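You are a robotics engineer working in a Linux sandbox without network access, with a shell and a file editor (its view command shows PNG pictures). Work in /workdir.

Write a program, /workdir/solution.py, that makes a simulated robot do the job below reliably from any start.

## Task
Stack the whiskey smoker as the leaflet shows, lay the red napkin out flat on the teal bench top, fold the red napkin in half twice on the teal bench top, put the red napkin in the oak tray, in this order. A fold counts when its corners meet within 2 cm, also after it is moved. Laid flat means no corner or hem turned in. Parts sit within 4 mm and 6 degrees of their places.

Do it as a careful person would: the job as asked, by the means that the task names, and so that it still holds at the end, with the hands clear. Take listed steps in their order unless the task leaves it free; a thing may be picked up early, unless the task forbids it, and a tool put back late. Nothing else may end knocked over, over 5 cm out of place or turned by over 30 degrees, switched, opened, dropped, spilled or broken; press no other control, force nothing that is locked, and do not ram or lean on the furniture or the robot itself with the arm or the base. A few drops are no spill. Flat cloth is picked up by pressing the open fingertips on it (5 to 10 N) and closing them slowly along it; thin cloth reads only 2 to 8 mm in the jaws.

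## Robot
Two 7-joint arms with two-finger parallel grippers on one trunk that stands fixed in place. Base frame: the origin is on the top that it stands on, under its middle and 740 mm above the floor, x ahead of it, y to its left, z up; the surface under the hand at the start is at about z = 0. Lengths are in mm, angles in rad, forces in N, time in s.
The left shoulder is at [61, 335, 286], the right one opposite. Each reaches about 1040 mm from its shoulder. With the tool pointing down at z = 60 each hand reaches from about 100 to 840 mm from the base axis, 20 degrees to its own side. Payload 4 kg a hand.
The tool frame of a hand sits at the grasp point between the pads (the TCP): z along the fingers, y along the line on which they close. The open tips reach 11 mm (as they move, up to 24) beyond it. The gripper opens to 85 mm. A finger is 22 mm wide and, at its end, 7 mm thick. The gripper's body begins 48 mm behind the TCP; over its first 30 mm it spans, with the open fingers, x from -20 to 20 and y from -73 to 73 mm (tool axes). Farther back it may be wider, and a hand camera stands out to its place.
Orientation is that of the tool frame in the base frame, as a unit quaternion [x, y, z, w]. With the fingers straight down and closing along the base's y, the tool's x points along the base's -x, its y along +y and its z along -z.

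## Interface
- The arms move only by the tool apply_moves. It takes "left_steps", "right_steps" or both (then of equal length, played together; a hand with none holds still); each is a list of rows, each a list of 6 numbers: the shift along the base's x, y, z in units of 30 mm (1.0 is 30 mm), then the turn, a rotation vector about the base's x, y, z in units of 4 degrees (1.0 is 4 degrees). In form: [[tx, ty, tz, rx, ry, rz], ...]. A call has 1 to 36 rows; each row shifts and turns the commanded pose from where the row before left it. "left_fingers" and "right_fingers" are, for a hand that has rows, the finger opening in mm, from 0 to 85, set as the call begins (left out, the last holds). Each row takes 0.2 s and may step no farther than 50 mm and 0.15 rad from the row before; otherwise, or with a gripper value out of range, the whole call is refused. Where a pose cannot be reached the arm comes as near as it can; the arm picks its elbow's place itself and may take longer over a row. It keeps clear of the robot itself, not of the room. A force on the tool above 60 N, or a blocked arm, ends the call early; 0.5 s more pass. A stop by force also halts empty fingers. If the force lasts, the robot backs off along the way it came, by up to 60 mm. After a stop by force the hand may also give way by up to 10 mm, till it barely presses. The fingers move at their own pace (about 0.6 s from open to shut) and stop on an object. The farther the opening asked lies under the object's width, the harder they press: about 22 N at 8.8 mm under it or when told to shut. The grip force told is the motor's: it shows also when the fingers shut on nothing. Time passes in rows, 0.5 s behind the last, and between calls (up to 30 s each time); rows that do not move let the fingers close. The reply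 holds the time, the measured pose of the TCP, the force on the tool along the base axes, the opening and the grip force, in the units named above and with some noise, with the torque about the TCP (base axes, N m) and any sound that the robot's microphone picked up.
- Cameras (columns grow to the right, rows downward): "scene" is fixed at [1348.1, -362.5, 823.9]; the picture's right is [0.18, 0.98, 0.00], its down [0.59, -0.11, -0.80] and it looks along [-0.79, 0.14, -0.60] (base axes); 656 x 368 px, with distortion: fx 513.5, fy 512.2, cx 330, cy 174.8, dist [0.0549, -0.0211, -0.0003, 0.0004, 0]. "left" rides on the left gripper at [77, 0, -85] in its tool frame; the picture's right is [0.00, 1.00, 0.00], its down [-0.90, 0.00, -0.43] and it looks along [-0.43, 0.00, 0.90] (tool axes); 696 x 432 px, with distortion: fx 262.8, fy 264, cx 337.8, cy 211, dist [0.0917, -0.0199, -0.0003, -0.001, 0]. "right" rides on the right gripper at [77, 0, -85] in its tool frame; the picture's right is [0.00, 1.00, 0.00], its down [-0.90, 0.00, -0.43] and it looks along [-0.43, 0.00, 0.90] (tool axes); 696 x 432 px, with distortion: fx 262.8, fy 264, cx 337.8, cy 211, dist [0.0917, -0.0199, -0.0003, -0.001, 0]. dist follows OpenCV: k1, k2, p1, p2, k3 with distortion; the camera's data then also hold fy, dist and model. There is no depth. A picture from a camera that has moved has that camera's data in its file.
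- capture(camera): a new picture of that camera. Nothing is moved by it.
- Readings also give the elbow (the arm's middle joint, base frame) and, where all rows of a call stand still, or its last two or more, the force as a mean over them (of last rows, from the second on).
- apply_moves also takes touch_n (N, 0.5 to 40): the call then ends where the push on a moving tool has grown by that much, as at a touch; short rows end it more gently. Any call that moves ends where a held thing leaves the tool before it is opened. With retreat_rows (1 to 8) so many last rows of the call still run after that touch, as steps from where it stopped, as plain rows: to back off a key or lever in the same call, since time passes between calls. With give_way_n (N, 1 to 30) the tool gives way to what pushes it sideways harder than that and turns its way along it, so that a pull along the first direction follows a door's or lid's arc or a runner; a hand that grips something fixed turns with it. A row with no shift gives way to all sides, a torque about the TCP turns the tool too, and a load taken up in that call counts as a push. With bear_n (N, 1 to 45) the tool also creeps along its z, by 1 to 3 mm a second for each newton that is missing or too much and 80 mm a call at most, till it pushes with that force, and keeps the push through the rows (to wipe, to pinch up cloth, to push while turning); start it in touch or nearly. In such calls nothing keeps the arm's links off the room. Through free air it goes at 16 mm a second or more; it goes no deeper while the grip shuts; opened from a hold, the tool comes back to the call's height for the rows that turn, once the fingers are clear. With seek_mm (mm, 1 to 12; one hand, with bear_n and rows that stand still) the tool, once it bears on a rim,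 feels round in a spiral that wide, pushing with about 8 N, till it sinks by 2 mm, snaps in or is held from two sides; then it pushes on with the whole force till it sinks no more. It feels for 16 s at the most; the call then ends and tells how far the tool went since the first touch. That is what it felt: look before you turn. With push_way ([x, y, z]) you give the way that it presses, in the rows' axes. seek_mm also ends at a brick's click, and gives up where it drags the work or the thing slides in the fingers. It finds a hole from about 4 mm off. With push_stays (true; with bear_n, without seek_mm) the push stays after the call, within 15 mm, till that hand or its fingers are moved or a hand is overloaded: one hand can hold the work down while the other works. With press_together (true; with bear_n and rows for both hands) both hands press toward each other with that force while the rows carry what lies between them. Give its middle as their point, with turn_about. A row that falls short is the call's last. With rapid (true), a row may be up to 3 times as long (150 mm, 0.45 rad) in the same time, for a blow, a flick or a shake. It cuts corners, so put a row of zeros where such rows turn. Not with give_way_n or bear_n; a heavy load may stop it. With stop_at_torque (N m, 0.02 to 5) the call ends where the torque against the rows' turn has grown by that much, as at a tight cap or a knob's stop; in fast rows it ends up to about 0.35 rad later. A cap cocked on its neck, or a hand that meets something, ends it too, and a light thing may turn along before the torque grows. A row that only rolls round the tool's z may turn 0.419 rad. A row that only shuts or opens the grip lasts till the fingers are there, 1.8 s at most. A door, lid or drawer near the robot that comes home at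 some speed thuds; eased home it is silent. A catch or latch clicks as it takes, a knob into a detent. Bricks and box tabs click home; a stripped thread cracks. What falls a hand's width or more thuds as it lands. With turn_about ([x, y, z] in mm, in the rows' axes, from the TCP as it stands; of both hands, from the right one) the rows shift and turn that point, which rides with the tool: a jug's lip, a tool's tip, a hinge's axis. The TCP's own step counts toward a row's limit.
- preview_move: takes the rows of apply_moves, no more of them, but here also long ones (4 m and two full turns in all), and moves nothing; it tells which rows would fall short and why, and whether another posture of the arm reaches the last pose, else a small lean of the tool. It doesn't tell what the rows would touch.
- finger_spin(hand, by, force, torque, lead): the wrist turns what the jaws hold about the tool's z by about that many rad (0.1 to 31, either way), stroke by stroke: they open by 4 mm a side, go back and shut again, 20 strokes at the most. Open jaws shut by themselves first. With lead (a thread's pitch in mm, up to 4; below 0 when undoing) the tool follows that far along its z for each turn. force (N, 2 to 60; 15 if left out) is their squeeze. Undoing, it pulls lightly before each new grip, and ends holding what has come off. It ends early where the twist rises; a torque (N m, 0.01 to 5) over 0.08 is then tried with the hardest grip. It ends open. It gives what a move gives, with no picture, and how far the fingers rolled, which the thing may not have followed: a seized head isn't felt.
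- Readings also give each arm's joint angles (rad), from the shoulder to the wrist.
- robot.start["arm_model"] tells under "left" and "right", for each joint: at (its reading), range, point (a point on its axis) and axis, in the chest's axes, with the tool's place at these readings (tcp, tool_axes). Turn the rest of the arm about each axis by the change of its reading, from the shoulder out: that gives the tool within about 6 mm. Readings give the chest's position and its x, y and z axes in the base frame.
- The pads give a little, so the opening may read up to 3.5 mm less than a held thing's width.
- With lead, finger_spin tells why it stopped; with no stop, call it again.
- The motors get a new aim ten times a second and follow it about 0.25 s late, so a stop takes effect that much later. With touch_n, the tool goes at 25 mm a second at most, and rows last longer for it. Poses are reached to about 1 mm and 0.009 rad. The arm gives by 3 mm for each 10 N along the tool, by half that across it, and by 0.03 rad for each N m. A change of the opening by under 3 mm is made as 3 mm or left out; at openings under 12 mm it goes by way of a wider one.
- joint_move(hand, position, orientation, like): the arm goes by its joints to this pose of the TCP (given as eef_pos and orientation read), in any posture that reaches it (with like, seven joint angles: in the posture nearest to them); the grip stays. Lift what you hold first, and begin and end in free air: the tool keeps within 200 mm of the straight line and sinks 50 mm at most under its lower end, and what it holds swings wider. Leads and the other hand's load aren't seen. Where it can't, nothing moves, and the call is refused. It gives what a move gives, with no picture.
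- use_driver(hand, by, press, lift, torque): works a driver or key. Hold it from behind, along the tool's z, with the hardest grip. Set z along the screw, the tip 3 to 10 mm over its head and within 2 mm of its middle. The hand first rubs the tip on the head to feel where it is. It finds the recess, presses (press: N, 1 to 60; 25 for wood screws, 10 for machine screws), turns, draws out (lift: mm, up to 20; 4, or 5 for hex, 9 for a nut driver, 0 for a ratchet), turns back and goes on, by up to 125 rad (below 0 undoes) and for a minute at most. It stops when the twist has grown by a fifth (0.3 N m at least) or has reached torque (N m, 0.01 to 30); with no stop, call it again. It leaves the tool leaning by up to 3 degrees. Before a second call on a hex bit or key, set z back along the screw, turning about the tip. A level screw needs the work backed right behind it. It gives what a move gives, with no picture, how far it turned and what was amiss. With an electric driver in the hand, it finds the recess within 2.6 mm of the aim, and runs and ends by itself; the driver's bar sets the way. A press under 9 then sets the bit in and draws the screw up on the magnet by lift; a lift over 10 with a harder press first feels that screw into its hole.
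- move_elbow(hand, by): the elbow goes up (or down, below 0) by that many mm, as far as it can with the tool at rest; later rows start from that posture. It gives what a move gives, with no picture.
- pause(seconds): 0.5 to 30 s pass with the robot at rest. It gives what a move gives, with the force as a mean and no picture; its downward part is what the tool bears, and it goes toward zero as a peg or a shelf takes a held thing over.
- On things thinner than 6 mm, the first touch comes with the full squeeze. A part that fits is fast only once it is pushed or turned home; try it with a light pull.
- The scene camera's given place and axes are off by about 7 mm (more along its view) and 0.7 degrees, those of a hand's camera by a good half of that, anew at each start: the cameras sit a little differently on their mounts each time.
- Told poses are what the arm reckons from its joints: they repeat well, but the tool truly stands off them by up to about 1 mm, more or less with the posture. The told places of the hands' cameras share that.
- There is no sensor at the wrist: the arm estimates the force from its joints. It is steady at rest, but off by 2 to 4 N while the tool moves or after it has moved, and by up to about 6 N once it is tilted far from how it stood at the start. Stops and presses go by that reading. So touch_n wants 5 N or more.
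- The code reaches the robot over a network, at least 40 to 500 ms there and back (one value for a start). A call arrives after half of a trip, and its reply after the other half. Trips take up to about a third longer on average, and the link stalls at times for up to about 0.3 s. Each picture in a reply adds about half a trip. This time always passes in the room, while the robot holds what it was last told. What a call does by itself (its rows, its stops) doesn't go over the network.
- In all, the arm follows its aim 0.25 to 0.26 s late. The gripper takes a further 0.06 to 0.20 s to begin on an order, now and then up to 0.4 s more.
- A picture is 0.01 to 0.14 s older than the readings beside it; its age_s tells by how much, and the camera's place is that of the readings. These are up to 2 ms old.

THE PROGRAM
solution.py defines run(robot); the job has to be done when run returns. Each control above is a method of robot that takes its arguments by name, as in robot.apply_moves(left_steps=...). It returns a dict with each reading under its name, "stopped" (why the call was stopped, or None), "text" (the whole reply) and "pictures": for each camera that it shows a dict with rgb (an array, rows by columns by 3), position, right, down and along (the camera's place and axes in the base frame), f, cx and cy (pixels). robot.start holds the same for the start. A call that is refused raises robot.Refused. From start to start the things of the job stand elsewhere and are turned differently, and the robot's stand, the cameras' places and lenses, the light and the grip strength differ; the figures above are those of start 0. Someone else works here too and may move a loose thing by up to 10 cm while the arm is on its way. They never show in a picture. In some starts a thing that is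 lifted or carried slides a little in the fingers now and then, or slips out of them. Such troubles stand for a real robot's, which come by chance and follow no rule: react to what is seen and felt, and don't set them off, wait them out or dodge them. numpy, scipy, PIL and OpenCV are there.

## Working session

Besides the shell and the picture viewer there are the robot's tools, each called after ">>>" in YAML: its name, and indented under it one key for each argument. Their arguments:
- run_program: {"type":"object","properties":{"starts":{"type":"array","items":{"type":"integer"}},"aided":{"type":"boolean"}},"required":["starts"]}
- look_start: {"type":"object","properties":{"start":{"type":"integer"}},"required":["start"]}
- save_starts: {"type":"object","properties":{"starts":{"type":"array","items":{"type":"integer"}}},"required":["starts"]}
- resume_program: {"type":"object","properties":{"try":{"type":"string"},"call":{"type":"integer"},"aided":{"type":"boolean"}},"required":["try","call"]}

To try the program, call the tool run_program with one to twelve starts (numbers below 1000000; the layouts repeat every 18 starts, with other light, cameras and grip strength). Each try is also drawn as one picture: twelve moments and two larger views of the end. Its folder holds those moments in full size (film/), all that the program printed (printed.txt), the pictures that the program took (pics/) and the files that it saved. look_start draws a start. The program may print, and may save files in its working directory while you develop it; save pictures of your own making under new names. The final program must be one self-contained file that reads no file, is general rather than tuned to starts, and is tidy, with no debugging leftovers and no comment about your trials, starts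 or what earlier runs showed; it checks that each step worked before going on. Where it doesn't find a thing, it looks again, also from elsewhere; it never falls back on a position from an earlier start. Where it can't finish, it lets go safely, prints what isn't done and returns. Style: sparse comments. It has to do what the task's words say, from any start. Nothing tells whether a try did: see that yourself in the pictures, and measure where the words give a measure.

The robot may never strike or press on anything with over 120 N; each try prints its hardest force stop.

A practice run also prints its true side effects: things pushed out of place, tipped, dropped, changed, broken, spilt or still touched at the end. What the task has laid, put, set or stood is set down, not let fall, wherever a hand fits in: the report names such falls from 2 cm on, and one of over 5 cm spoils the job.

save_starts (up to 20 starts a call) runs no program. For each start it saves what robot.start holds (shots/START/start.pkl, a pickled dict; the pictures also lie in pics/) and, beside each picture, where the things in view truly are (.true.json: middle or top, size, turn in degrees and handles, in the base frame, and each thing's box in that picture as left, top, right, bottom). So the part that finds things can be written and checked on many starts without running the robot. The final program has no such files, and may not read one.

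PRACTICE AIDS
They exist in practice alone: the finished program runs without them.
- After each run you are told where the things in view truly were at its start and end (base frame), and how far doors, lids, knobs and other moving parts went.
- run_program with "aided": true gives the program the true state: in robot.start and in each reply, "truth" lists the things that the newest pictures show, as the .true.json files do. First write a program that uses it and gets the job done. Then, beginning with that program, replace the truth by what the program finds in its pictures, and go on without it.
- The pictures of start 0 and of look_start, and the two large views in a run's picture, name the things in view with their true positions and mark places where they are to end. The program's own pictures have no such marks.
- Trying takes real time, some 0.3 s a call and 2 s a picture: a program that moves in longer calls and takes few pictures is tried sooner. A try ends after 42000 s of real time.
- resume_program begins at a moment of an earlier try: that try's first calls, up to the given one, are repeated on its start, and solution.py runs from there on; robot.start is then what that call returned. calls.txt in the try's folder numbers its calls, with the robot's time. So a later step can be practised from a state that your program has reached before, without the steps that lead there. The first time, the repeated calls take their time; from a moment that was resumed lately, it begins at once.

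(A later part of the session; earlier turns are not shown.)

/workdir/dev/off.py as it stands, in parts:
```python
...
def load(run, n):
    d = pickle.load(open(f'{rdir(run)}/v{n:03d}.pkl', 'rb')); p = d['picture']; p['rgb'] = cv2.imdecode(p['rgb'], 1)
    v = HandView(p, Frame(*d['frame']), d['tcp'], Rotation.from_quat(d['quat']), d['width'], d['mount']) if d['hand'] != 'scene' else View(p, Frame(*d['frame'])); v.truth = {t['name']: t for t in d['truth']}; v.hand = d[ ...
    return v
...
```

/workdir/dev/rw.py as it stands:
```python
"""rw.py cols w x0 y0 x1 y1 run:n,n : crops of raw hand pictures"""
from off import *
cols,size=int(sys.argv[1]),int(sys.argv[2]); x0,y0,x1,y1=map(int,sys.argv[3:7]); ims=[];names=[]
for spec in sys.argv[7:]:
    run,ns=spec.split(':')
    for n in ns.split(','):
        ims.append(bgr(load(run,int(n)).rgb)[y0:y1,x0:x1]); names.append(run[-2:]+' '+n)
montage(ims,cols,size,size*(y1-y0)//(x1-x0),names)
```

```bash
cd /workdir/runs && sed -n '61,140p' 047_start54/log.txt | cut -c1-140; grep -h "^   J" 047_start65/log.txt | cut -c1-120
```

```text
> add
> measure_top 0.0
 #47 t80 r(-330.6 95.2 152.4 h145 p-0 r-0 s0) w49.6 g0 Fz-1  
  look right v016 measure_top
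< measure_top [-330.1, 95.4]
> pick
 #49 t83 r(-404.6 -173.2 100.6 h121 p0 r0 s0) w64.8 g0 Fz-0  
  look right v017 pick
 #51 t84 r(-404.2 -173.6 68.6 h121 p-0 r-0 s0) w64.8 g0 Fz0  
 #52 t85 r(-402.4 -173.7 40.4 h121 p-0 r-0 s0) w64.8 g0 Fz0 {'touch_n': 9} 
 #53 t86 r(-402.8 -174.2 40.1 h121 p0 r0 s0) w64.8 g0 Fz1  
 #54 t88 r(-402.9 -174.1 40.2 h121 p1 r0 s0) w41.6 g43 Fz2  
< pick 
 #55 t89 r(-381.8 -97.3 130.8 h128 p0 r0 s0) w29.6 g0 Fz-0  in row 5 (right hand): the held thing left the tool; the comma
> search
 #56 t91 r(-402.4 -173.9 299.8 h121 p8 r-0 s0) w85.2 g0 Fz-1  
  look right v018 search
> measure_top 0.0
 #58 t94 r(-331.6 95.2 151.9 h145 p-0 r-0 s0) w85.2 g0 Fz-1  
  look right v019 measure_top
< measure_top [-330.3, 95.4]
> pick
 #60 t98 r(-403.5 -162.6 99.9 h122 p0 r0 s0) w64.0 g0 Fz2  
  look right v020 pick
 #62 t99 r(-406.2 -163.1 68.5 h122 p-0 r-0 s0) w64.0 g0 Fz0  
 #63 t101 r(-404.7 -163.1 40.5 h122 p-0 r-0 s0) w64.0 g0 Fz0 {'touch_n': 9} 
 #64 t102 r(-405.2 -163.1 40.8 h122 p0 r0 s0) w64.0 g0 Fz2  
 #65 t104 r(-405.4 -163.4 40.7 h122 p0 r0 s0) w41.2 g42 Fz-0  
< pick 
 #66 t106 r(-358.1 -1.5 131.0 h136 p-0 r0 s0) w30.0 g0 Fz0  in row 6 (right hand): the held thing left the tool; the comma
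> search
 #67 t108 r(-404.7 -162.8 300.2 h122 p8 r0 s0) w85.2 g0 Fz-1  
  look right v021 search
> measure_top 12.9
 #69 t111 r(-330.9 95.4 151.3 h144 p13 r-0 s0) w85.2 g0 Fz-1  
  look right v022 measure_top
< measure_top [-330.0, 95.0]
> pick
 #71 t114 r(-487.4 -13.2 101.5 h129 p13 r-0 s0) w64.3 g0 Fz-0  
  look right v023 pick
 #73 t115 r(-486.1 -15.6 67.2 h129 p13 r-0 s0) w64.3 g0 Fz-1  
 #74 t116 r(-486.3 -15.5 42.1 h129 p13 r-0 s0) w64.3 g0 Fz1 {'touch_n': 9} 
 #75 t117 r(-486.6 -15.0 42.6 h129 p13 r0 s0) w64.3 g0 Fz-0  
 #76 t119 r(-486.5 -14.9 42.6 h129 p13 r0 s0) w60.0 g43 Fz1  
 #77 t120 r(-486.5 -14.9 42.5 h129 p13 r0 s0) w64.0 g0 Fz0  
 #78 t122 r(-486.5 -15.6 101.9 h129 p13 r-0 s0) w64.0 g0 Fz0  
  look right v024 pick
 #80 t123 r(-485.9 -16.3 67.0 h129 p12 r0 s0) w64.0 g0 Fz-2  
 #81 t124 r(-487.3 -15.2 42.2 h129 p13 r0 s0) w64.0 g0 Fz1 {'touch_n': 9} 
 #82 t125 r(-486.8 -16.3 42.7 h129 p13 r-0 s0) w64.0 g0 Fz0  
 #83 t127 r(-486.7 -16.2 42.9 h129 p13 r-0 s0) w60.0 g43 Fz1  
 #84 t128 r(-486.7 -16.2 42.9 h129 p13 r-0 s0) w64.0 g0 Fz0  
 #85 t129 r(-486.0 -15.2 101.3 h128 p12 r0 s0) w64.0 g0 Fz0  
  look right v025 pick
 #87 t130 r(-486.7 -17.5 67.5 h129 p12 r-0 s0) w64.0 g0 Fz-1  
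 #88 t132 r(-487.5 -16.1 42.3 h129 p12 r-0 s0) w64.0 g0 Fz0 {'touch_n': 9} 
 #89 t133 r(-487.7 -16.9 42.4 h128 p13 r-0 s0) w64.0 g0 Fz-1  
 #90 t134 r(-487.3 -17.0 42.3 h128 p13 r0 s0) w60.0 g43 Fz-0  
 #91 t136 r(-487.3 -16.9 42.3 h128 p13 r0 s0) w64.0 g0 Fz-0  
 #92 t137 r(-487.9 -16.4 101.7 h129 p12 r-0 s0) w64.0 g0 Fz-0  
  look right v026 pick
 #94 t138 r(-486.3 -17.6 67.0 h128 p12 r-0 s0) w64.0 g0 Fz-1  
 #95 t140 r(-488.0 -16.9 43.5 h129 p13 r0 s0) w64.0 g0 Fz1 {'touch_n': 9} 
 #96 t141 r(-487.4 -17.5 41.8 h129 p13 r0 s0) w64.0 g0 Fz-0  
 #97 t142 r(-487.6 -16.8 43.3 h128 p12 r-0 s0) w60.0 g43 Fz2  
 #98 t143 r(-487.5 -17.5 42.0 h128 p12 r-0 s0) w64.0 g0 Fz-1  
 #99 t145 r(-487.3 -17.4 101.6 h129 p12 r-0 s0) w64.0 g0 Fz0  
  look right v027 pick
 #101 t147 r(-487.5 -17.3 68.5 h128 p12 r-0 s0) w64.0 g0 Fz-1  
 #102 t148 r(-487.6 -19.0 41.5 h128 p12 r0 s0) w64.0 g0 Fz0 {'touch_n': 9} 
 #103 t150 r(-487.9 -18.0 42.1 h129 p13 r1 s0) w64.0 g0 Fz0  
 #104 t152 r(-487.2 -18.3 42.2 h129 p13 r0 s0) w60.0 g43 Fz-0  
 #105 t153 r(-487.2 -18.3 42.2 h129 p13 r0 s0) w64.0 g0 Fz-0  
Traceback (most recent call last):
  File "solution.py", line 1592, in run
    _run(Counting(robot))
    ~~~~^^^^^^^^^^^^^^^^^
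  File "solution.py", line 1501, in run
    Stacker(arms, bench).run(); save_setup(arms, bench); log('STACKED call', _count[0])
    ~~~~~~~~~~~~~~~~~~~~~~~~^^
```

```bash
cd /workdir/runs && grep -h "^   J" 04[367]_*/log.txt | python3 -c "
import sys,re,numpy as np
A=[]
for l in sys.stdin:
    m=re.findall(r'\[([-\d., ]+)\]',l)
    if len(m)==2: A.append([list(map(float,x.split(','))) for x in m])
A=np.array(A); print(len(A))
bad=A[(np.abs(A[:,0,2])>1.0)|(A[:,0,1]<0)]
print(len(bad)); print(bad[:25].reshape(-1,14))
"; python3 - <<'P'
import pickle
s=pickle.load(open('/workdir/shots/0/start.pkl','rb'))
print(s['arm_model']['left']['range'])
P
```

```text
670
366
[[ 0.4 -0.1 -0.1  2.  -0.   1.3  0.2  0.4 -0.1 -0.1  2.  -0.   1.3  0.2]
 [ 0.4 -0.1 -0.2  2.  -0.   1.3  0.2  0.4 -0.1 -0.2  2.  -0.   1.3  0.2]
 [-0.3  0.2 -1.1  1.4  0.1  1.5  0.  -0.3  0.2 -1.1  1.4  0.1  1.5  0. ]
 [ 0.5 -0.1 -0.1  2.  -0.   1.3  0.2  0.5 -0.1 -0.1  2.  -0.   1.3  0.2]
 [-0.3  0.2 -1.2  1.4  0.2  1.5 -0.  -0.4  0.3 -1.3  1.4  0.3  1.5 -0.1]
 [ 0.3 -0.1 -0.3  2.  -0.   1.3  0.2  0.3 -0.1 -0.3  2.  -0.   1.3  0.2]
 [-0.3  0.2 -1.1  1.4  0.1  1.5  0.  -0.3  0.2 -1.1  1.4  0.1  1.5  0. ]
 [ 0.5 -0.1 -0.1  2.  -0.   1.3  0.2  0.5 -0.1 -0.1  2.  -0.   1.3  0.2]
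 [ 0.7 -0.1  0.1  2.   0.   1.3  0.2  0.7 -0.1  0.1  2.   0.   1.3  0.2]
 [ 0.9 -0.1  0.3  2.   0.   1.3  0.2  0.9 -0.1  0.3  2.   0.   1.3  0.2]
 [ 0.9 -0.1  0.3  2.   0.   1.3  0.2  0.9 -0.1  0.3  2.   0.   1.3  0.2]
 [ 0.5 -0.1 -0.1  2.  -0.   1.3  0.2  0.5 -0.1 -0.1  2.  -0.   1.3  0.2]
 [ 0.4 -0.1 -0.2  2.  -0.   1.3  0.2  0.4 -0.1 -0.2  2.  -0.   1.3  0.2]
 [ 0.4 -0.1 -0.2  2.  -0.   1.3  0.2  0.4 -0.1 -0.2  2.  -0.   1.3  0.2]
 [-0.3  0.2 -1.1  1.4  0.2  1.5  0.  -0.3  0.2 -1.1  1.4  0.2  1.5  0. ]
 [ 0.1 -0.1 -0.4  1.9 -0.   1.3  0.3  0.1 -0.1 -0.4  1.9 -0.   1.3  0.3]
 [-0.2 -0.1 -0.7  1.9 -0.1  1.3  0.3 -0.2 -0.1 -0.7  1.9 -0.1  1.3  0.3]
 [-0.2 -0.1 -0.7  1.9 -0.1  1.3  0.3 -0.2 -0.1 -0.7  1.9 -0.1  1.3  0.3]
 [-0.3  0.2 -1.1  1.4  0.2  1.5 -0.  -0.3  0.2 -1.1  1.4  0.2  1.5 -0. ]
 [-0.1 -0.1 -0.6  1.9 -0.   1.3  0.3 -0.1 -0.1 -0.6  1.9 -0.   1.3  0.3]
 [-1.8 -0.1 -2.3  1.4 -0.2  1.5  0.3 -1.6 -0.2 -1.9  1.4 -0.3  1.5  0.4]
 [-0.2 -0.1 -0.7  1.9 -0.   1.3  0.3 -0.2 -0.1 -0.7  1.9 -0.   1.3  0.3]
 [-2.  -0.1 -2.4  1.4 -0.1  1.5  0.3 -1.5 -0.3 -1.7  1.4 -0.4  1.6  0.6]
 [ 0.5 -0.1 -0.1  2.  -0.   1.3  0.2  0.5 -0.1 -0.1  2.  -0.   1.3  0.2]
 [ 0.4 -0.1 -0.2  2.  -0.   1.3  0.2  0.4 -0.1 -0.2  2.  -0.   1.3  0.2]]
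[[-3.05433, 3.05433], [-2.19911, 2.19911], [-3.05433, 3.05433], [0.03491, 2.53073], [-3.05433, 3.05433], [-2.04204, 2.04204], [-3.05433, 3.05433]]
```

```bash
cd /workdir/runs && for d in 0[2-4]*; do [ -f $d/log.txt ] || continue; awk -v d=$d '/^STACKED|^> overview/{exit} /^> add/{n++} /left the tool/{print d, "part", n, substr($0,1,90)}' $d/log.txt; done; echo; for r in 020 037 040 042 043 046 047; do echo -n "$r: "; grep -l "^> add" ${r}_*/log.txt 2>/dev/null | wc -l; done; cd ../dev; python3 rw.py 3 640 0 0 696 432 047_start54:18,21,23
```

```text
040_start0 part 1  #41 t69 r(-281.6 -6.6 99.5 h142 p-0 r0) w45.8 g0 Fz0  in row 4 (right hand): the held thi
040_start5 part 2  #55 t86 r(-367.9 -26.5 133.1 h136 p6 r0) w30.4 g0 Fz1  in row 5 (right hand): the held th
040_start5 part 2  #66 t99 r(-399.7 -41.4 132.6 h133 p3 r0) w30.0 g0 Fz-1  in row 5 (right hand): the held t
042_start33 part 1  #35 t63 r(-276.5 71.3 104.7 h148 p16 r0) w46.4 g0 Fz2  in row 7 (right hand): the held th
042_start35 part 1  #35 t64 r(-195.4 88.5 105.0 h155 p10 r1) w46.5 g0 Fz-1  in row 7 (right hand): the held t
047_start54 part 2  #55 t89 r(-381.8 -97.3 130.8 h128 p0 r0 s0) w29.6 g0 Fz-0  in row 5 (right hand): the hel
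047_start54 part 2  #66 t106 r(-358.1 -1.5 131.0 h136 p-0 r0 s0) w30.0 g0 Fz0  in row 6 (right hand): the hel

020: 0
037: 10
040: 12
042: 12
043: 12
046: 12
047: 12
```

View /workdir/view/a.png

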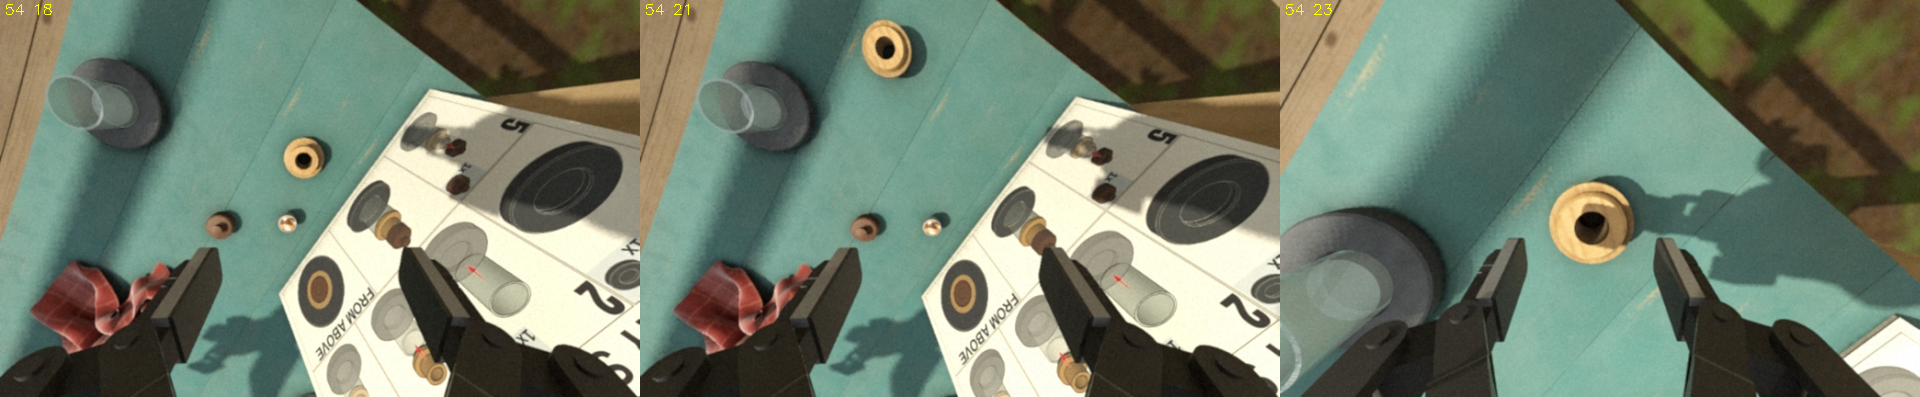

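```bash
cd /workdir && ls src dev | head -100 && wc -l src/*.py && cat src/a_core.py src/c_arms.py
```

```text
dev:
L.sh
M019.pkl
S.py
build.sh
e1.py
e10.py
e11.py
e12.py
e13.py
e14.py
e2.py
e3.py
e4.py
e5.py
e6.py
e7.py
e8.py
e9.py
f1.py
fl.py
hooks.py
kin.py
lib0.py
m.py
mont.py
off.py
raw.py
room.py
rw.py
sc.py
show.py
sq.py
src_037
src_040
src_042
src_043
src_046
src_047
src_old1
t1.py
t10.py
t11.py
t12.py
t13.py
t14.py
t15.py
t16.py
t17.py
t18.py
t19.py
t2.py
t20.py
t21.py
t22.py
t23.py
t24.py
t25.py
t26.py
t27.py
t28.py
t29.py
t3.py
t4.py
t5.py
t6.py
t7.py
t8.py
t9.py
tr.py
v.py
x1.py
x10.py
x11.py
x12.py
x13.py
x14.py
x15.py
x16.py
x17.py
x18.py
x19.py
x2.py
x20.py
x21.py
x3.py
x4.py
x5.py
x6.py
x7.py
x8.py
x9.py
xlib.py

src:
a_core.py
b_parts.py
c_arms.py
d_stack.py
e_cloth.py
  219 src/a_core.py
  127 src/b_parts.py
  146 src/c_arms.py
  378 src/d_stack.py
   97 src/e_cloth.py
  270 src/f_napkin.py
  195 src/g_fold.py
 1432 total
"""Stack the whiskey smoker, lay the napkin flat, fold it twice and put it in the tray.

Work is planned in bench coordinates (mm): u along the bench's front edge, v toward
that edge, z up. A hand's heading is where its camera looks: 0 along +v, 90 along +u.
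"""
from collections import namedtuple
from itertools import permutations, product

import cv2
import numpy as np
from scipy import ndimage
from scipy.optimize import least_squares
from scipy.spatial.distance import cdist
from scipy.spatial.transform import Rotation

TRAY_SIDE, TRAY_RIM, TRAY_FLOOR = 245, 25, 6
SIDE, HALF, CHECK = 332, 168, 31.5
HAND_LENGTH, WRIST_REACH = 310, (265, 718)
HANDS = ('left', 'right')
MIRROR = {'left': -1, 'right': 1}
DOWN = Rotation.from_quat([0, 1, 0, 0])
Pose = namedtuple('Pose', 'u v z heading pitch roll spin', defaults=(0.0, 0.0, 0.0))


class Failed(Exception):
    pass


class Blocked(Failed):
    pass


def norm(a):
    return np.linalg.norm(a, axis=-1)


def unit(a):
    return a / np.maximum(norm(a), 1e-9)[..., None]


def cross(a, b):
    return a[..., 0] * b[..., 1] - a[..., 1] * b[..., 0]


def way(heading):
    return np.stack([np.sin(np.radians(heading)), np.cos(np.radians(heading))], -1)


def heading_of(d):
    return np.degrees(np.arctan2(d[0], d[1]))


def wrap(angle):
    return (angle + 180) % 360 - 180


def at_height(uv, z):
    uv = np.asarray(uv, float)
    return np.concatenate([uv, np.broadcast_to(z, uv.shape[:-1])[..., None]], -1)


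def tip_reach(opening):
    """How far the fingertips stand beyond the TCP."""
    return np.sqrt(57.15 ** 2 - (opening / 2 - 5.3) ** 2) - 32.4


class Frame:
    def __init__(self, origin=(0, 0), yaw=0.0):
        self.origin, self.yaw = at_height(origin, 0), yaw
        c, s = np.cos(np.radians(yaw)), np.sin(np.radians(yaw))
        self.axes = np.array([[-s, c, 0], [c, s, 0], [0, 0, 1]])

    def to_base(self, p):
        return np.asarray(p, float) @ self.axes + self.origin

    def from_base(self, p):
        return (np.asarray(p, float) - self.origin) @ self.axes.T

    def rotation(self, pose):
        lean = Rotation.from_euler('ZYX', [self.yaw + pose.heading, pose.pitch, pose.roll], degrees=True)
        return lean * DOWN * Rotation.from_euler('z', pose.spin, degrees=True)


class Grid:
    """A raster over the bench: columns along u, rows along v."""

    def __init__(self, low, high, step):
        self.low, self.step = np.array(low, float), step
        self.uv = np.stack(np.meshgrid(np.arange(low[0], high[0], step), np.arange(low[1], high[1], step)), -1)
        self.shape = self.uv.shape[:2]

    def place(self, pixel):
        return self.low + np.asarray(pixel, float) * self.step

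    def read(self, image, uv):
        return sample(image, (np.asarray(uv) - self.low) / self.step)

    def shifted(self, image, offset):
        move = np.float32([[1, 0, -offset[0] / self.step], [0, 1, -offset[1] / self.step]])
        return cv2.warpAffine(np.float32(image), move, self.shape[::-1])

    def disc(self, radius):
        n = 2 * int(round(radius / self.step)) + 1
        return cv2.getStructuringElement(cv2.MORPH_ELLIPSE, (n, n))

    def grow(self, mask, radius):
        return (cv2.dilate if radius > 0 else cv2.erode)(np.uint8(mask), self.disc(abs(radius))) > 0

    def ring_mean(self, image, inner, outer):
        n = int(outer / self.step) + 1
        r = np.hypot(*np.mgrid[-n:n + 1, -n:n + 1]) * self.step
        kernel = np.float32((r >= inner) & (r <= outer))
        return cv2.filter2D(np.float32(image), -1, kernel / kernel.sum(), borderType=cv2.BORDER_CONSTANT)


def sample(image, pixels, method=cv2.INTER_LINEAR):
    pixels = np.float32(np.clip(pixels, -9, 9999))
    flat = pixels.reshape(-1, pixels.shape[-2] if pixels.ndim > 1 else 1, 2)
    out = cv2.remap(np.float32(image), flat[..., 0], flat[..., 1], method)
    return out.reshape(pixels.shape[:-1] + image.shape[2:])


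def largest(mask):
    labels, n = ndimage.label(mask)
    if n == 0:
        return np.zeros(mask.shape, bool)
    return labels == 1 + np.argmax(np.bincount(labels.ravel())[1:])


def outline(mask):
    found = cv2.findContours(np.uint8(mask), cv2.RETR_EXTERNAL, cv2.CHAIN_APPROX_NONE)[0]
    return max(found, key=len)[:, 0]


class View:
    def __init__(self, picture, frame):
        self.picture, self.frame = picture, frame
        self.rgb = np.float32(picture['rgb']) + 6
        self.free = np.ones(self.rgb.shape[:2], np.uint8)
        self.lens = np.array([[picture['f'], 0, picture['cx']], [0, picture['fy'], picture['cy']], [0, 0, 1.0]])
        self.position = np.array(picture['position'])
        self.axes = np.array([picture[k] for k in ('right', 'down', 'along')])

    @property
    def eye(self):
        return self.frame.from_base(self.position)

    def project(self, points):
        d = (self.frame.to_base(points) - self.position) @ self.axes.T
        x, y = np.moveaxis(d[..., :2] / np.maximum(d[..., 2:], 1e-3), -1, 0)
        k1, k2, p1, p2, k3 = self.picture['dist']
        r2 = np.minimum(x * x + y * y, 3.0)
        s = 1 + r2 * (k1 + r2 * (k2 + r2 * k3))
        x, y = x * s + 2 * p1 * x * y + p2 * (r2 + 2 * x * x), y * s + p1 * (r2 + 2 * y * y) + 2 * p2 * x * y
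        return np.stack([x, y], -1) * self.lens.diagonal()[:2] + self.lens[:2, 2]

    def hit(self, pixels, z):
        """Where the rays of these pixels meet the level z."""
        xy = cv2.undistortPoints(np.float64(pixels).reshape(-1, 1, 2), self.lens, np.float64(self.picture['dist']))
        rays = at_height(xy[:, 0], 1) @ self.axes @ self.frame.axes.T
        eye = self.eye
        return (eye[:2] + rays[:, :2] * ((z - eye[2]) / rays[:, 2])[:, None]).reshape(np.shape(pixels))

    def colours(self, uv, z):
        """Colours at these places, and whether the camera has a free view of them."""
        pixels = self.project(at_height(uv, z))
        return np.maximum(sample(self.rgb, pixels, cv2.INTER_CUBIC), 1), sample(self.free, pixels) > 0.99


class HandView(View):
    """A picture of a hand's camera, without the fingers and with the error of its mount taken out."""

    def __init__(self, picture, frame, tcp, rotation, opening, mount):
        super().__init__(picture, frame)
        self.tcp, self.rotation = np.array(tcp), rotation
        self.remount(mount)
        tip, half = tip_reach(opening), opening / 2
        for side in (-1, 1):
            finger = [(x, side * y, z) for x, y, z in (
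                (13, half - 2, tip + 2), (13, half + 9, tip + 2), (-13, half - 2, tip + 2), (-13, half + 9, tip + 2),
                (-13, half - 2, tip - 40), (15, half + 16, tip - 38))]
            link = [(x, side * y, z) for x in (-20, 21) for y, z in (
                (half - 2, tip - 36), (half + 26, tip - 38), (76, -62), (0, -52), (0, -75))]
            for points in (finger, link):
                pixels = self.project(frame.from_base(self.tcp + rotation.apply(points)))
                cv2.fillConvexPoly(self.free, cv2.convexHull(np.int32(np.clip(pixels, -3000, 3000))), 0)
        self.free = cv2.erode(self.free, np.ones((11, 11), np.uint8), borderValue=0)

    def remount(self, mount):
        self.position = self.picture['position'] + self.rotation.apply(mount[:3])
        turn = Rotation.from_rotvec(self.rotation.apply(np.radians(mount[3:])))
        self.axes = turn.apply([self.picture[k] for k in ('right', 'down', 'along')])


def greenness(rgb):
    return (rgb[..., 1] - rgb[..., 0]) / (rgb[..., 1] + rgb[..., 0])


def yellowness(rgb):
    return (rgb[..., 1] - rgb[..., 2]) / (rgb[..., 1] + rgb[..., 2])


def tints(rgb, seen):
    """Greenness and yellowness, both counted from the bench top's."""
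    rgb = cv2.GaussianBlur(rgb, (0, 0), 0.8)
    green, yellow = greenness(rgb), yellowness(rgb)
    top = seen & (green > 0.04) & (yellow < 0.15)
    if top.sum() < 50:
        return green - 0.12, yellow - 0.06
    return green - np.percentile(green[top], 35), yellow - np.median(yellow[top])


def is_teal(green, yellow):
    return (green > -0.06) & (yellow < 0.09)


def redness(green, yellow):
    """About 0 for the bench top and for wood, and 0.25 or more for the napkin."""
    return -green - 1.25 * yellow


class Arms:
    """Moves and looks, in bench coordinates."""

    def __init__(self, robot):
        self.robot, self.state, self.frame = robot, robot.start, Frame()
        self.mount = {hand: np.zeros(6) for hand in HANDS}
        chest = np.array(robot.start['chest position'])
        self.shoulders = {hand: chest + robot.start['arm_model'][hand]['point'][1] for hand in HANDS}

    def shoulder(self, hand):
        return self.frame.from_base(self.shoulders[hand])[:2]

    def outward(self, hand, uv):
        return heading_of(np.asarray(uv) - self.shoulder(hand))

    def unwound(self, hand, pose):
        """The wrist cannot turn through the heading that points straight away from the shoulder."""
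        outward = self.outward(hand, pose[:2])
        return pose._replace(heading=outward + (pose.heading - outward) % 360)

    def can_head(self, hand, uv, heading, margin=25):
        return abs(wrap(heading - self.outward(hand, uv))) > margin

    def attitude(self, hand, pose):
        """The tool's rotation at a pose, leaning as far as it takes to keep the wrist within reach."""
        rotation = self.frame.rotation(pose)
        arm, tool = self.frame.to_base(pose[:3]) - self.shoulders[hand], rotation.apply([0, 0, 1])
        cosines = (arm @ arm + HAND_LENGTH ** 2 - np.square(WRIST_REACH)) / (2 * norm(arm) * HAND_LENGTH)
        angle = np.arccos(unit(arm) @ tool)
        excess = angle - np.clip(angle, *np.arccos(np.clip(cosines, -1, 1)))
        return Rotation.from_rotvec(unit(np.cross(tool, arm)) * excess) * rotation

    def rotation(self, hand):
        return Rotation.from_quat(self.state[hand + '_orientation'])

    def pose(self, hand):
        rises = self.rotation(hand).as_matrix()[2]
        spin = wrap(heading_of(rises) + 90) - 90 if rises[2] > -0.7 else 0
        unspun = self.rotation(hand) * Rotation.from_euler('z', -spin, degrees=True)
        yaw, pitch, roll = (unspun * DOWN.inv()).as_euler('ZYX', degrees=True)
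        pose = Pose(*self.frame.from_base(self.state[hand + '_eef_pos']), yaw - self.frame.yaw, pitch, roll, spin)
        pose = self.unwound(hand, pose)
        wound = np.degrees(self.state[hand + '_joint angles'][6]) * MIRROR[hand]
        slip = wound + 180 - (pose.heading - spin - self.outward(hand, pose[:2]))
        return pose._replace(heading=pose.heading + 360 * round(slip / 360))

    def width(self, hand):
        return self.state[hand + '_width']

    def look(self, hand):
        picture = self.robot.capture(camera=hand)['pictures'][hand]
        return HandView(picture, self.frame, self.state[hand + '_eef_pos'], self.rotation(hand), self.width(hand),
                        self.mount[hand])

    def play(self, rows, fingers=None, **options):
        for first in range(0, len(next(iter(rows.values()))), 36):
            steps = {hand + '_steps': np.array(rows[hand][first:first + 36], float).tolist() for hand in rows}
            steps.update({hand + '_fingers': float(w) for hand, w in (fingers or {}).items() if first == 0})
            self.state = self.robot.apply_moves(**steps, **options)
            if self.state['stopped']:
                break
        return self.state['stopped']

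    def row(self, *shift):
        return np.r_[np.array(shift) @ self.frame.axes / 30, 0, 0, 0]

    def rest(self, hands, rows=2, opening=None, **options):
        fingers = None if opening is None else {hand: opening for hand in hands}
        return self.play({hand: np.zeros((rows, 6)) for hand in hands}, fingers, **options)

    def glide(self, paths, speed=45, fingers=None, settle=0, **options):
        """Both hands pass through their poses in step. Returns why they were stopped, if they were."""
        now = {hand: self.pose(hand) for hand in paths}
        turned = {hand: self.rotation(hand) for hand in paths}
        rows = {hand: [] for hand in paths}
        for i in range(max(map(len, paths.values()))):
            aims = {hand: self.unwound(hand, path[min(i, len(path) - 1)]) for hand, path in paths.items()}
            spans = {hand: np.subtract(aims[hand], now[hand]) for hand in paths}
            count = int(max(max(norm(s[:3]) / speed, norm(s[3:]) / 8) for s in spans.values())) + 1
            for hand, span in spans.items():
                shift = span[:3] @ self.frame.axes / count
                for k in range(1, count + 1):
                    rotation = self.attitude(hand, Pose(*(now[hand] + span * k / count)))
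                    turn = (rotation * turned[hand].inv()).as_rotvec(degrees=True)
                    turn *= min(1, 8.5 / max(norm(turn), 1e-9))
                    turned[hand] = Rotation.from_rotvec(turn, degrees=True) * turned[hand]
                    rows[hand].append(np.r_[shift / 30, turn / 4])
            now = aims
        return self.play({hand: rows[hand] + [np.zeros(6)] * settle for hand in rows}, fingers, **options)

    def miss(self, hand, pose):
        turn = (self.attitude(hand, pose) * self.rotation(hand).inv()).magnitude()
        return max(norm(np.subtract(self.pose(hand)[:3], pose[:3])), np.degrees(turn) / 2)

    def move(self, speed=45, fingers=None, within=3.0, **paths):
        """Glides and makes sure of the arrival. Returns False where a held thing left the fingers."""
        paths = {hand: [path] if isinstance(path, Pose) else list(path) for hand, path in paths.items()}
        for _ in range(4):
            stopped = self.glide(paths, speed, fingers, settle=int(within < 2))
            if stopped and 'left the tool' in stopped:
                return False
            if stopped:
                raise Blocked('an arm was stopped on its way: ' + stopped)
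            paths, fingers = {hand: path[-1:] for hand, path in paths.items()}, None
            if all(self.miss(hand, path[0]) <= within for hand, path in paths.items()):
                return True
        if any(self.miss(hand, path[0]) > 12 for hand, path in paths.items()):
            raise Blocked('a pose is out of reach')
        return True

    def raised(self, hand, z):
        pose = self.pose(hand)
        return pose._replace(z=max(z, pose.z))

    def travel(self, height, fingers=None, **poses):
        """Up to that height, across, and down to the poses."""
        return self.move(fingers=fingers, **{hand: [self.raised(hand, height), pose._replace(z=max(height, pose.z)), pose]
                                             for hand, pose in poses.items()})

    def take_posture(self, hand, pose):
        """Goes to a pose with the elbow up and the wrist unwound."""
        pose = self.unwound(hand, pose)
        outward = self.outward(hand, pose[:2])
        swing, wrist = np.radians([outward + self.frame.yaw, pose.heading - outward - 180]) * MIRROR[hand]
        try:
            self.state = self.robot.joint_move(
                hand=hand, position=self.frame.to_base(pose[:3]).tolist(),
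                orientation=self.frame.rotation(pose).as_quat().tolist(),
                like=[float(swing), 0.5, 0.0, 1.1, 0.0, 1.5, float(wrist)])
        except self.robot.Refused:
            self.move(**{hand: pose})
            self.raise_elbow(hand)

    def straighten(self, hand):
        """Brings an arm in free air back to its usual posture."""
        if self.state[hand + '_joint angles'][5] < 0.3:
            self.take_posture(hand, self.pose(hand))
        self.raise_elbow(hand)

    def raise_elbow(self, hand):
        try:
            self.state = self.robot.move_elbow(hand=hand, by=200)
        except self.robot.Refused:
            pass
```

```bash
cd /workdir && cat src/g_fold.py
```

```text
class Folder(Napkin):
    """The first fold leaves the hems just over the front edge, where all layers can be taken by their faces."""
    RIDGE, INSET, OVERHANG, CENTRE, ARCH, FLIP, SLACK = 17, 13, 13, 12, 115, 175, 8

    def tipped(self, uv, z, heading, roll=0, spin=0, opening=0, pitch=0):
        """The pose that has the tip of the lower finger at this place."""
        frame, attitude = self.arms.frame, (heading, pitch, roll, spin)
        _, across, along = frame.rotation(Pose(0, 0, 0, *attitude)).as_matrix().T @ frame.axes.T
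        return Pose(*np.r_[uv, z] - along * tip_reach(opening) + across * np.sign(across[2]) * opening / 2, *attitude)

    def leaning(self, uv, z, heading, slant):
        """Shut fingertips at this place, with the fingers pointing toward the front edge by that many degrees."""
        (across, along), slant = way(heading), np.radians(slant)
        return self.tipped(uv, z, heading, np.degrees(-np.arcsin(across * np.sin(slant))),
                           pitch=np.degrees(-np.arctan(along * np.tan(slant))))

    def first_fold(self, corners):
        """Pinches the middles of the side hems and draws the hanging halves up over the front edge."""
        arms, front, poses = self.arms, self.bench.front, {}
        for hand in HANDS:
            back, fore = sorted(sorted((c.place for c in corners), key=lambda p: MIRROR[hand] * p[0])[:2], key=lambda p: p[1])
            along = heading_of(fore - back)
            poses[hand] = Pose(*(back + fore) / 2 + self.INSET * way(along + 90 * MIRROR[hand]), tip_reach(BITE) + 4, along + 90)
        arms.travel(150, {hand: BITE for hand in HANDS}, **{hand: pose._replace(z=60) for hand, pose in poses.items()})
        for hand, pose in poses.items():
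            self.press(hand, pose)
        if not self.shut({hand: np.zeros(2) for hand in HANDS}):
            return None
        left, right = (np.array(arms.pose(hand)[:2]) for hand in HANDS)
        half, middle, flap = norm(left - right) / 2 + 1, (left + right) / 2, SIDE / 2 - self.RIDGE
        end = front + self.OVERHANG - flap
        stations = [(*middle, flap + 30, 0)] + [(self.CENTRE, *station) for station in (
            (front + 40, flap + 30, 0), (front + 40, flap - 60, 0), (front - 20, 45, 15), (end + 25, 25, 30), (end, 8, 30))]
        if not arms.move(speed=30, **{hand: [self.leaning((u - MIRROR[hand] * half, v), z, 90, slant) for u, v, z, slant in stations]
                                      for hand in HANDS}):
            return None
        self.slip_off('left', (self.CENTRE + half, end), 1)
        return np.array([self.CENTRE - half, end])

    def slip_off(self, hand, tips, floor):
        """Opens a hand that holds the crease, draws it off backward and presses the crease down."""
        arms, end = self.arms, self.arms.pose(hand)
        arms.rest([hand], 2, 18)
        arms.move(speed=10, within=8, **{hand: [end._replace(v=end.v - run, z=end.z + rise) for run, rise in ((14, 3), (30, 30))]})
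        start = Pose(*tips, 80, end.heading)
        arms.move(**{hand: start._replace(v=start.v - 15)})
        self.iron({hand: (start, way(180))}, [(-12, 37), (-12, 15), (9, 15), (9, -1), (9, -1.5), (9, 9)], floor)

    def inspect(self, length):
        """If the napkin lies folded at the front, the ends of its back side and of its front side, from right to left."""
        arms, front = self.arms, self.bench.front
        centre = self.CENTRE + (SIDE - length) / 2
        arms.travel(150, {'left': 85}, left=Pose(centre, front - 85, 240, 180))
        cloth = Cloth(arms.look('left'), (centre, front - 110), 270, 3)
        corners = cloth.rectangle(length, HALF, 26)
        if corners is None or max(c.flaw for c in corners) > 30:
            return None
        corners.sort(key=lambda c: c.place[1])
        back, fore = (np.array(sorted((c.place for c in side), key=lambda p: p[0])) for side in (corners[:2], corners[2:]))
        return (back, fore) if abs(heading_of(fore[1] - fore[0]) - 90) < 20 else None

    def grip_hems(self, u, heading, roll, spin=0):
        """The slanted left hand takes all layers where they stand out over the edge. Returns the place of its tips."""
        arms, opening = self.arms, 44
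        tips = np.array([u, self.bench.front + 2.5 + 11 * abs(way(heading)[1])])

        def at(gap, z, width=opening):
            return self.tipped(tips + (0, gap), z, heading, roll, spin, width)

        arms.travel(150, {'left': opening}, left=at(40, -25))
        arms.move(left=[at(1, -25), at(1, 2)], speed=10, within=1.5)
        arms.glide({'left': [at(0, 3, 0)]}, opening / 4 + 1, {'left': 0})
        arms.rest(['left'], 2)
        return tips if self.holds('left') else None

    def drop_hems(self):
        """Opens the slanted left hand a little and draws it off the hems."""
        arms = self.arms
        pose = arms.pose('left')._replace(z=arms.pose('left').z + 4)
        arms.glide({'left': [pose]}, 3, {'left': 14}, settle=1)
        u, v = way(pose.heading - 90)
        arms.move(left=[pose._replace(u=pose.u + u * run, v=pose.v + v * run, z=pose.z + rise)
                        for run, rise in ((25, 5), (40, 25))], speed=12, within=8)
        arms.move(left=[arms.raised('left', 110), Pose(pose.u + 40 * u, pose.v + 40 * v, 160, 110)], within=8)

    def second_fold(self, crease, back, fore):
        """Turns the right half over like a page: the left hand takes its hems, the right one still has its crease."""
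        arms, along = self.arms, unit(fore[1] - fore[0])
        hems = self.grip_hems(fore[0, 0] + self.INSET, 116, 62, -self.FLIP)
        if hems is None:
            self.drop_hems()
            return False
        runs = [along * ((fore[0] + fore[1] - 2 * hems) @ along), back[1] + (-self.INSET, self.RIDGE - 2) - crease]
        left, right = [], []
        for angle in np.linspace(0, np.pi, 13)[1:]:
            share, rise, turned = (1 - np.cos(angle)) / 2, np.sin(angle), np.sin(angle / 2)
            left.append(self.tipped(hems + share * runs[0] - (0, 6 * rise), 3 + 9 * share + self.ARCH * rise,
                                    116 - 40 * share ** 2, 62 + 30 * rise * (1 - 0.6 * share), -self.FLIP * (1 - turned)))
            right.append(self.leaning(crease + share * runs[1] + (0, self.SLACK * rise), 8 + 4 * share + self.ARCH * rise,
                                      90 + 180 * turned, 30 + 15 * rise))
        if not arms.move(left=left, right=right, speed=25):
            return False
        self.slip_off('right', crease + runs[1], 4)
        self.drop_hems()
        arms.travel(190, right=self.PARKED['right'])
        return True

    def stow(self, fore):
        """Takes the four tips and trails the napkin into the tray along a diagonal."""
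        arms, centre = self.arms, self.bench.tray.mean(0)
        tips = self.grip_hems(fore[1, 0] - 19, 97, 70)
        if tips is None:
            self.drop_hems()
            return False
        path = [self.tipped(tips + (5, -15), 60, 104, 50), self.tipped(tips + (20, -45), 100, 150, 15)]
        path += [self.tipped(centre + (-10, -5) + along * way(137), z, 180) for along, z in ((-100, 100), (0, 90), (64, 45), (90, 18))]
        if not arms.move(left=path, speed=25, within=8):
            return False
        arms.rest(['left'], 2, 16)
        pose = arms.pose('left')
        arms.move(left=[pose._replace(u=pose.u + 10, z=pose.z + 8), pose._replace(u=pose.u + 12, z=120)], speed=15, within=8)
        return True

    def look_at_tray(self):
        arms, bench = self.arms, self.bench
        centre = bench.tray.mean(0)
        for shift, z in ((0, 330), (50, 400), (-30, 440)):
            arms.travel(200, {'left': 85}, left=Pose(centre[0] - 70, centre[1] + shift, z, 90, -5), right=self.PARKED['right'])
            view = arms.look('left')
            tray = find_tray(view, Grid(centre - 280, (centre[0] + 280, bench.front - 6), 2.0))
            if tray is not None:
                bench.tray = tray
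                break
        return view

    def in_tray(self):
        cloth = Cloth(self.look_at_tray(), self.bench.tray.mean(0), 200, TRAY_FLOOR + 4)
        return bool(cloth.rectangle(HALF, HALF, 20)) and all(
            cv2.pointPolygonTest(np.float32(self.bench.tray), p.tolist(), False) > 0 for p in cloth.points[::10])

    def run(self, corners):
        """From the flat napkin on. A step is tried again for as long as it leaves the napkin as it was."""
        crease = self.first_fold(corners)
        for _ in range(3):
            sides = self.inspect(SIDE) if crease is not None and self.holds('right') else None
            if sides is None:
                return False
            if self.second_fold(crease, *sides):
                break
        else:
            return False
        self.look_at_tray()
        for _ in range(3):
            sides = self.inspect(HALF)
            if sides is None:
                return False
            if self.stow(sides[1]):
                return self.in_tray()
            self.lay_down()
        return False


def let_go(arms):
    """Lowers a hand that still holds something till it touches, opens it and lifts it clear."""
    for hand in HANDS:
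        if arms.width(hand) > 0.6 and arms.state[hand + '_gripper_force'] > 5:
            arms.glide({hand: [arms.pose(hand)._replace(z=TIPS + 5)]}, 10, touch_n=8)
            arms.rest([hand], 2, min(arms.width(hand) + 25, 85))
        arms.glide({hand: [arms.raised(hand, 220)]}, 30)


def run(robot):
    np.random.seed(0)
    arms = Arms(robot)
    bench = Bench(arms)
    undone = ['stacking the smoker', 'laying out, folding and stowing the napkin']
    try:
        bench.survey()
        Stacker(arms, bench).run()
        undone.pop(0)
        spreader, folder = Spreader(arms, bench), Folder(arms, bench)
        for attempt in range(8):
            try:
                if folder.run(spreader.lay_flat(attempt > 0)):
                    print('done')
                    return
                folder.lay_down()
            except Blocked:
                spreader.recover()
        raise Failed('the folds did not come out right')
    except (Failed, robot.Refused) as error:
        let_go(arms)
        print(f"not done: {'; '.join(undone)} ({error})")
```

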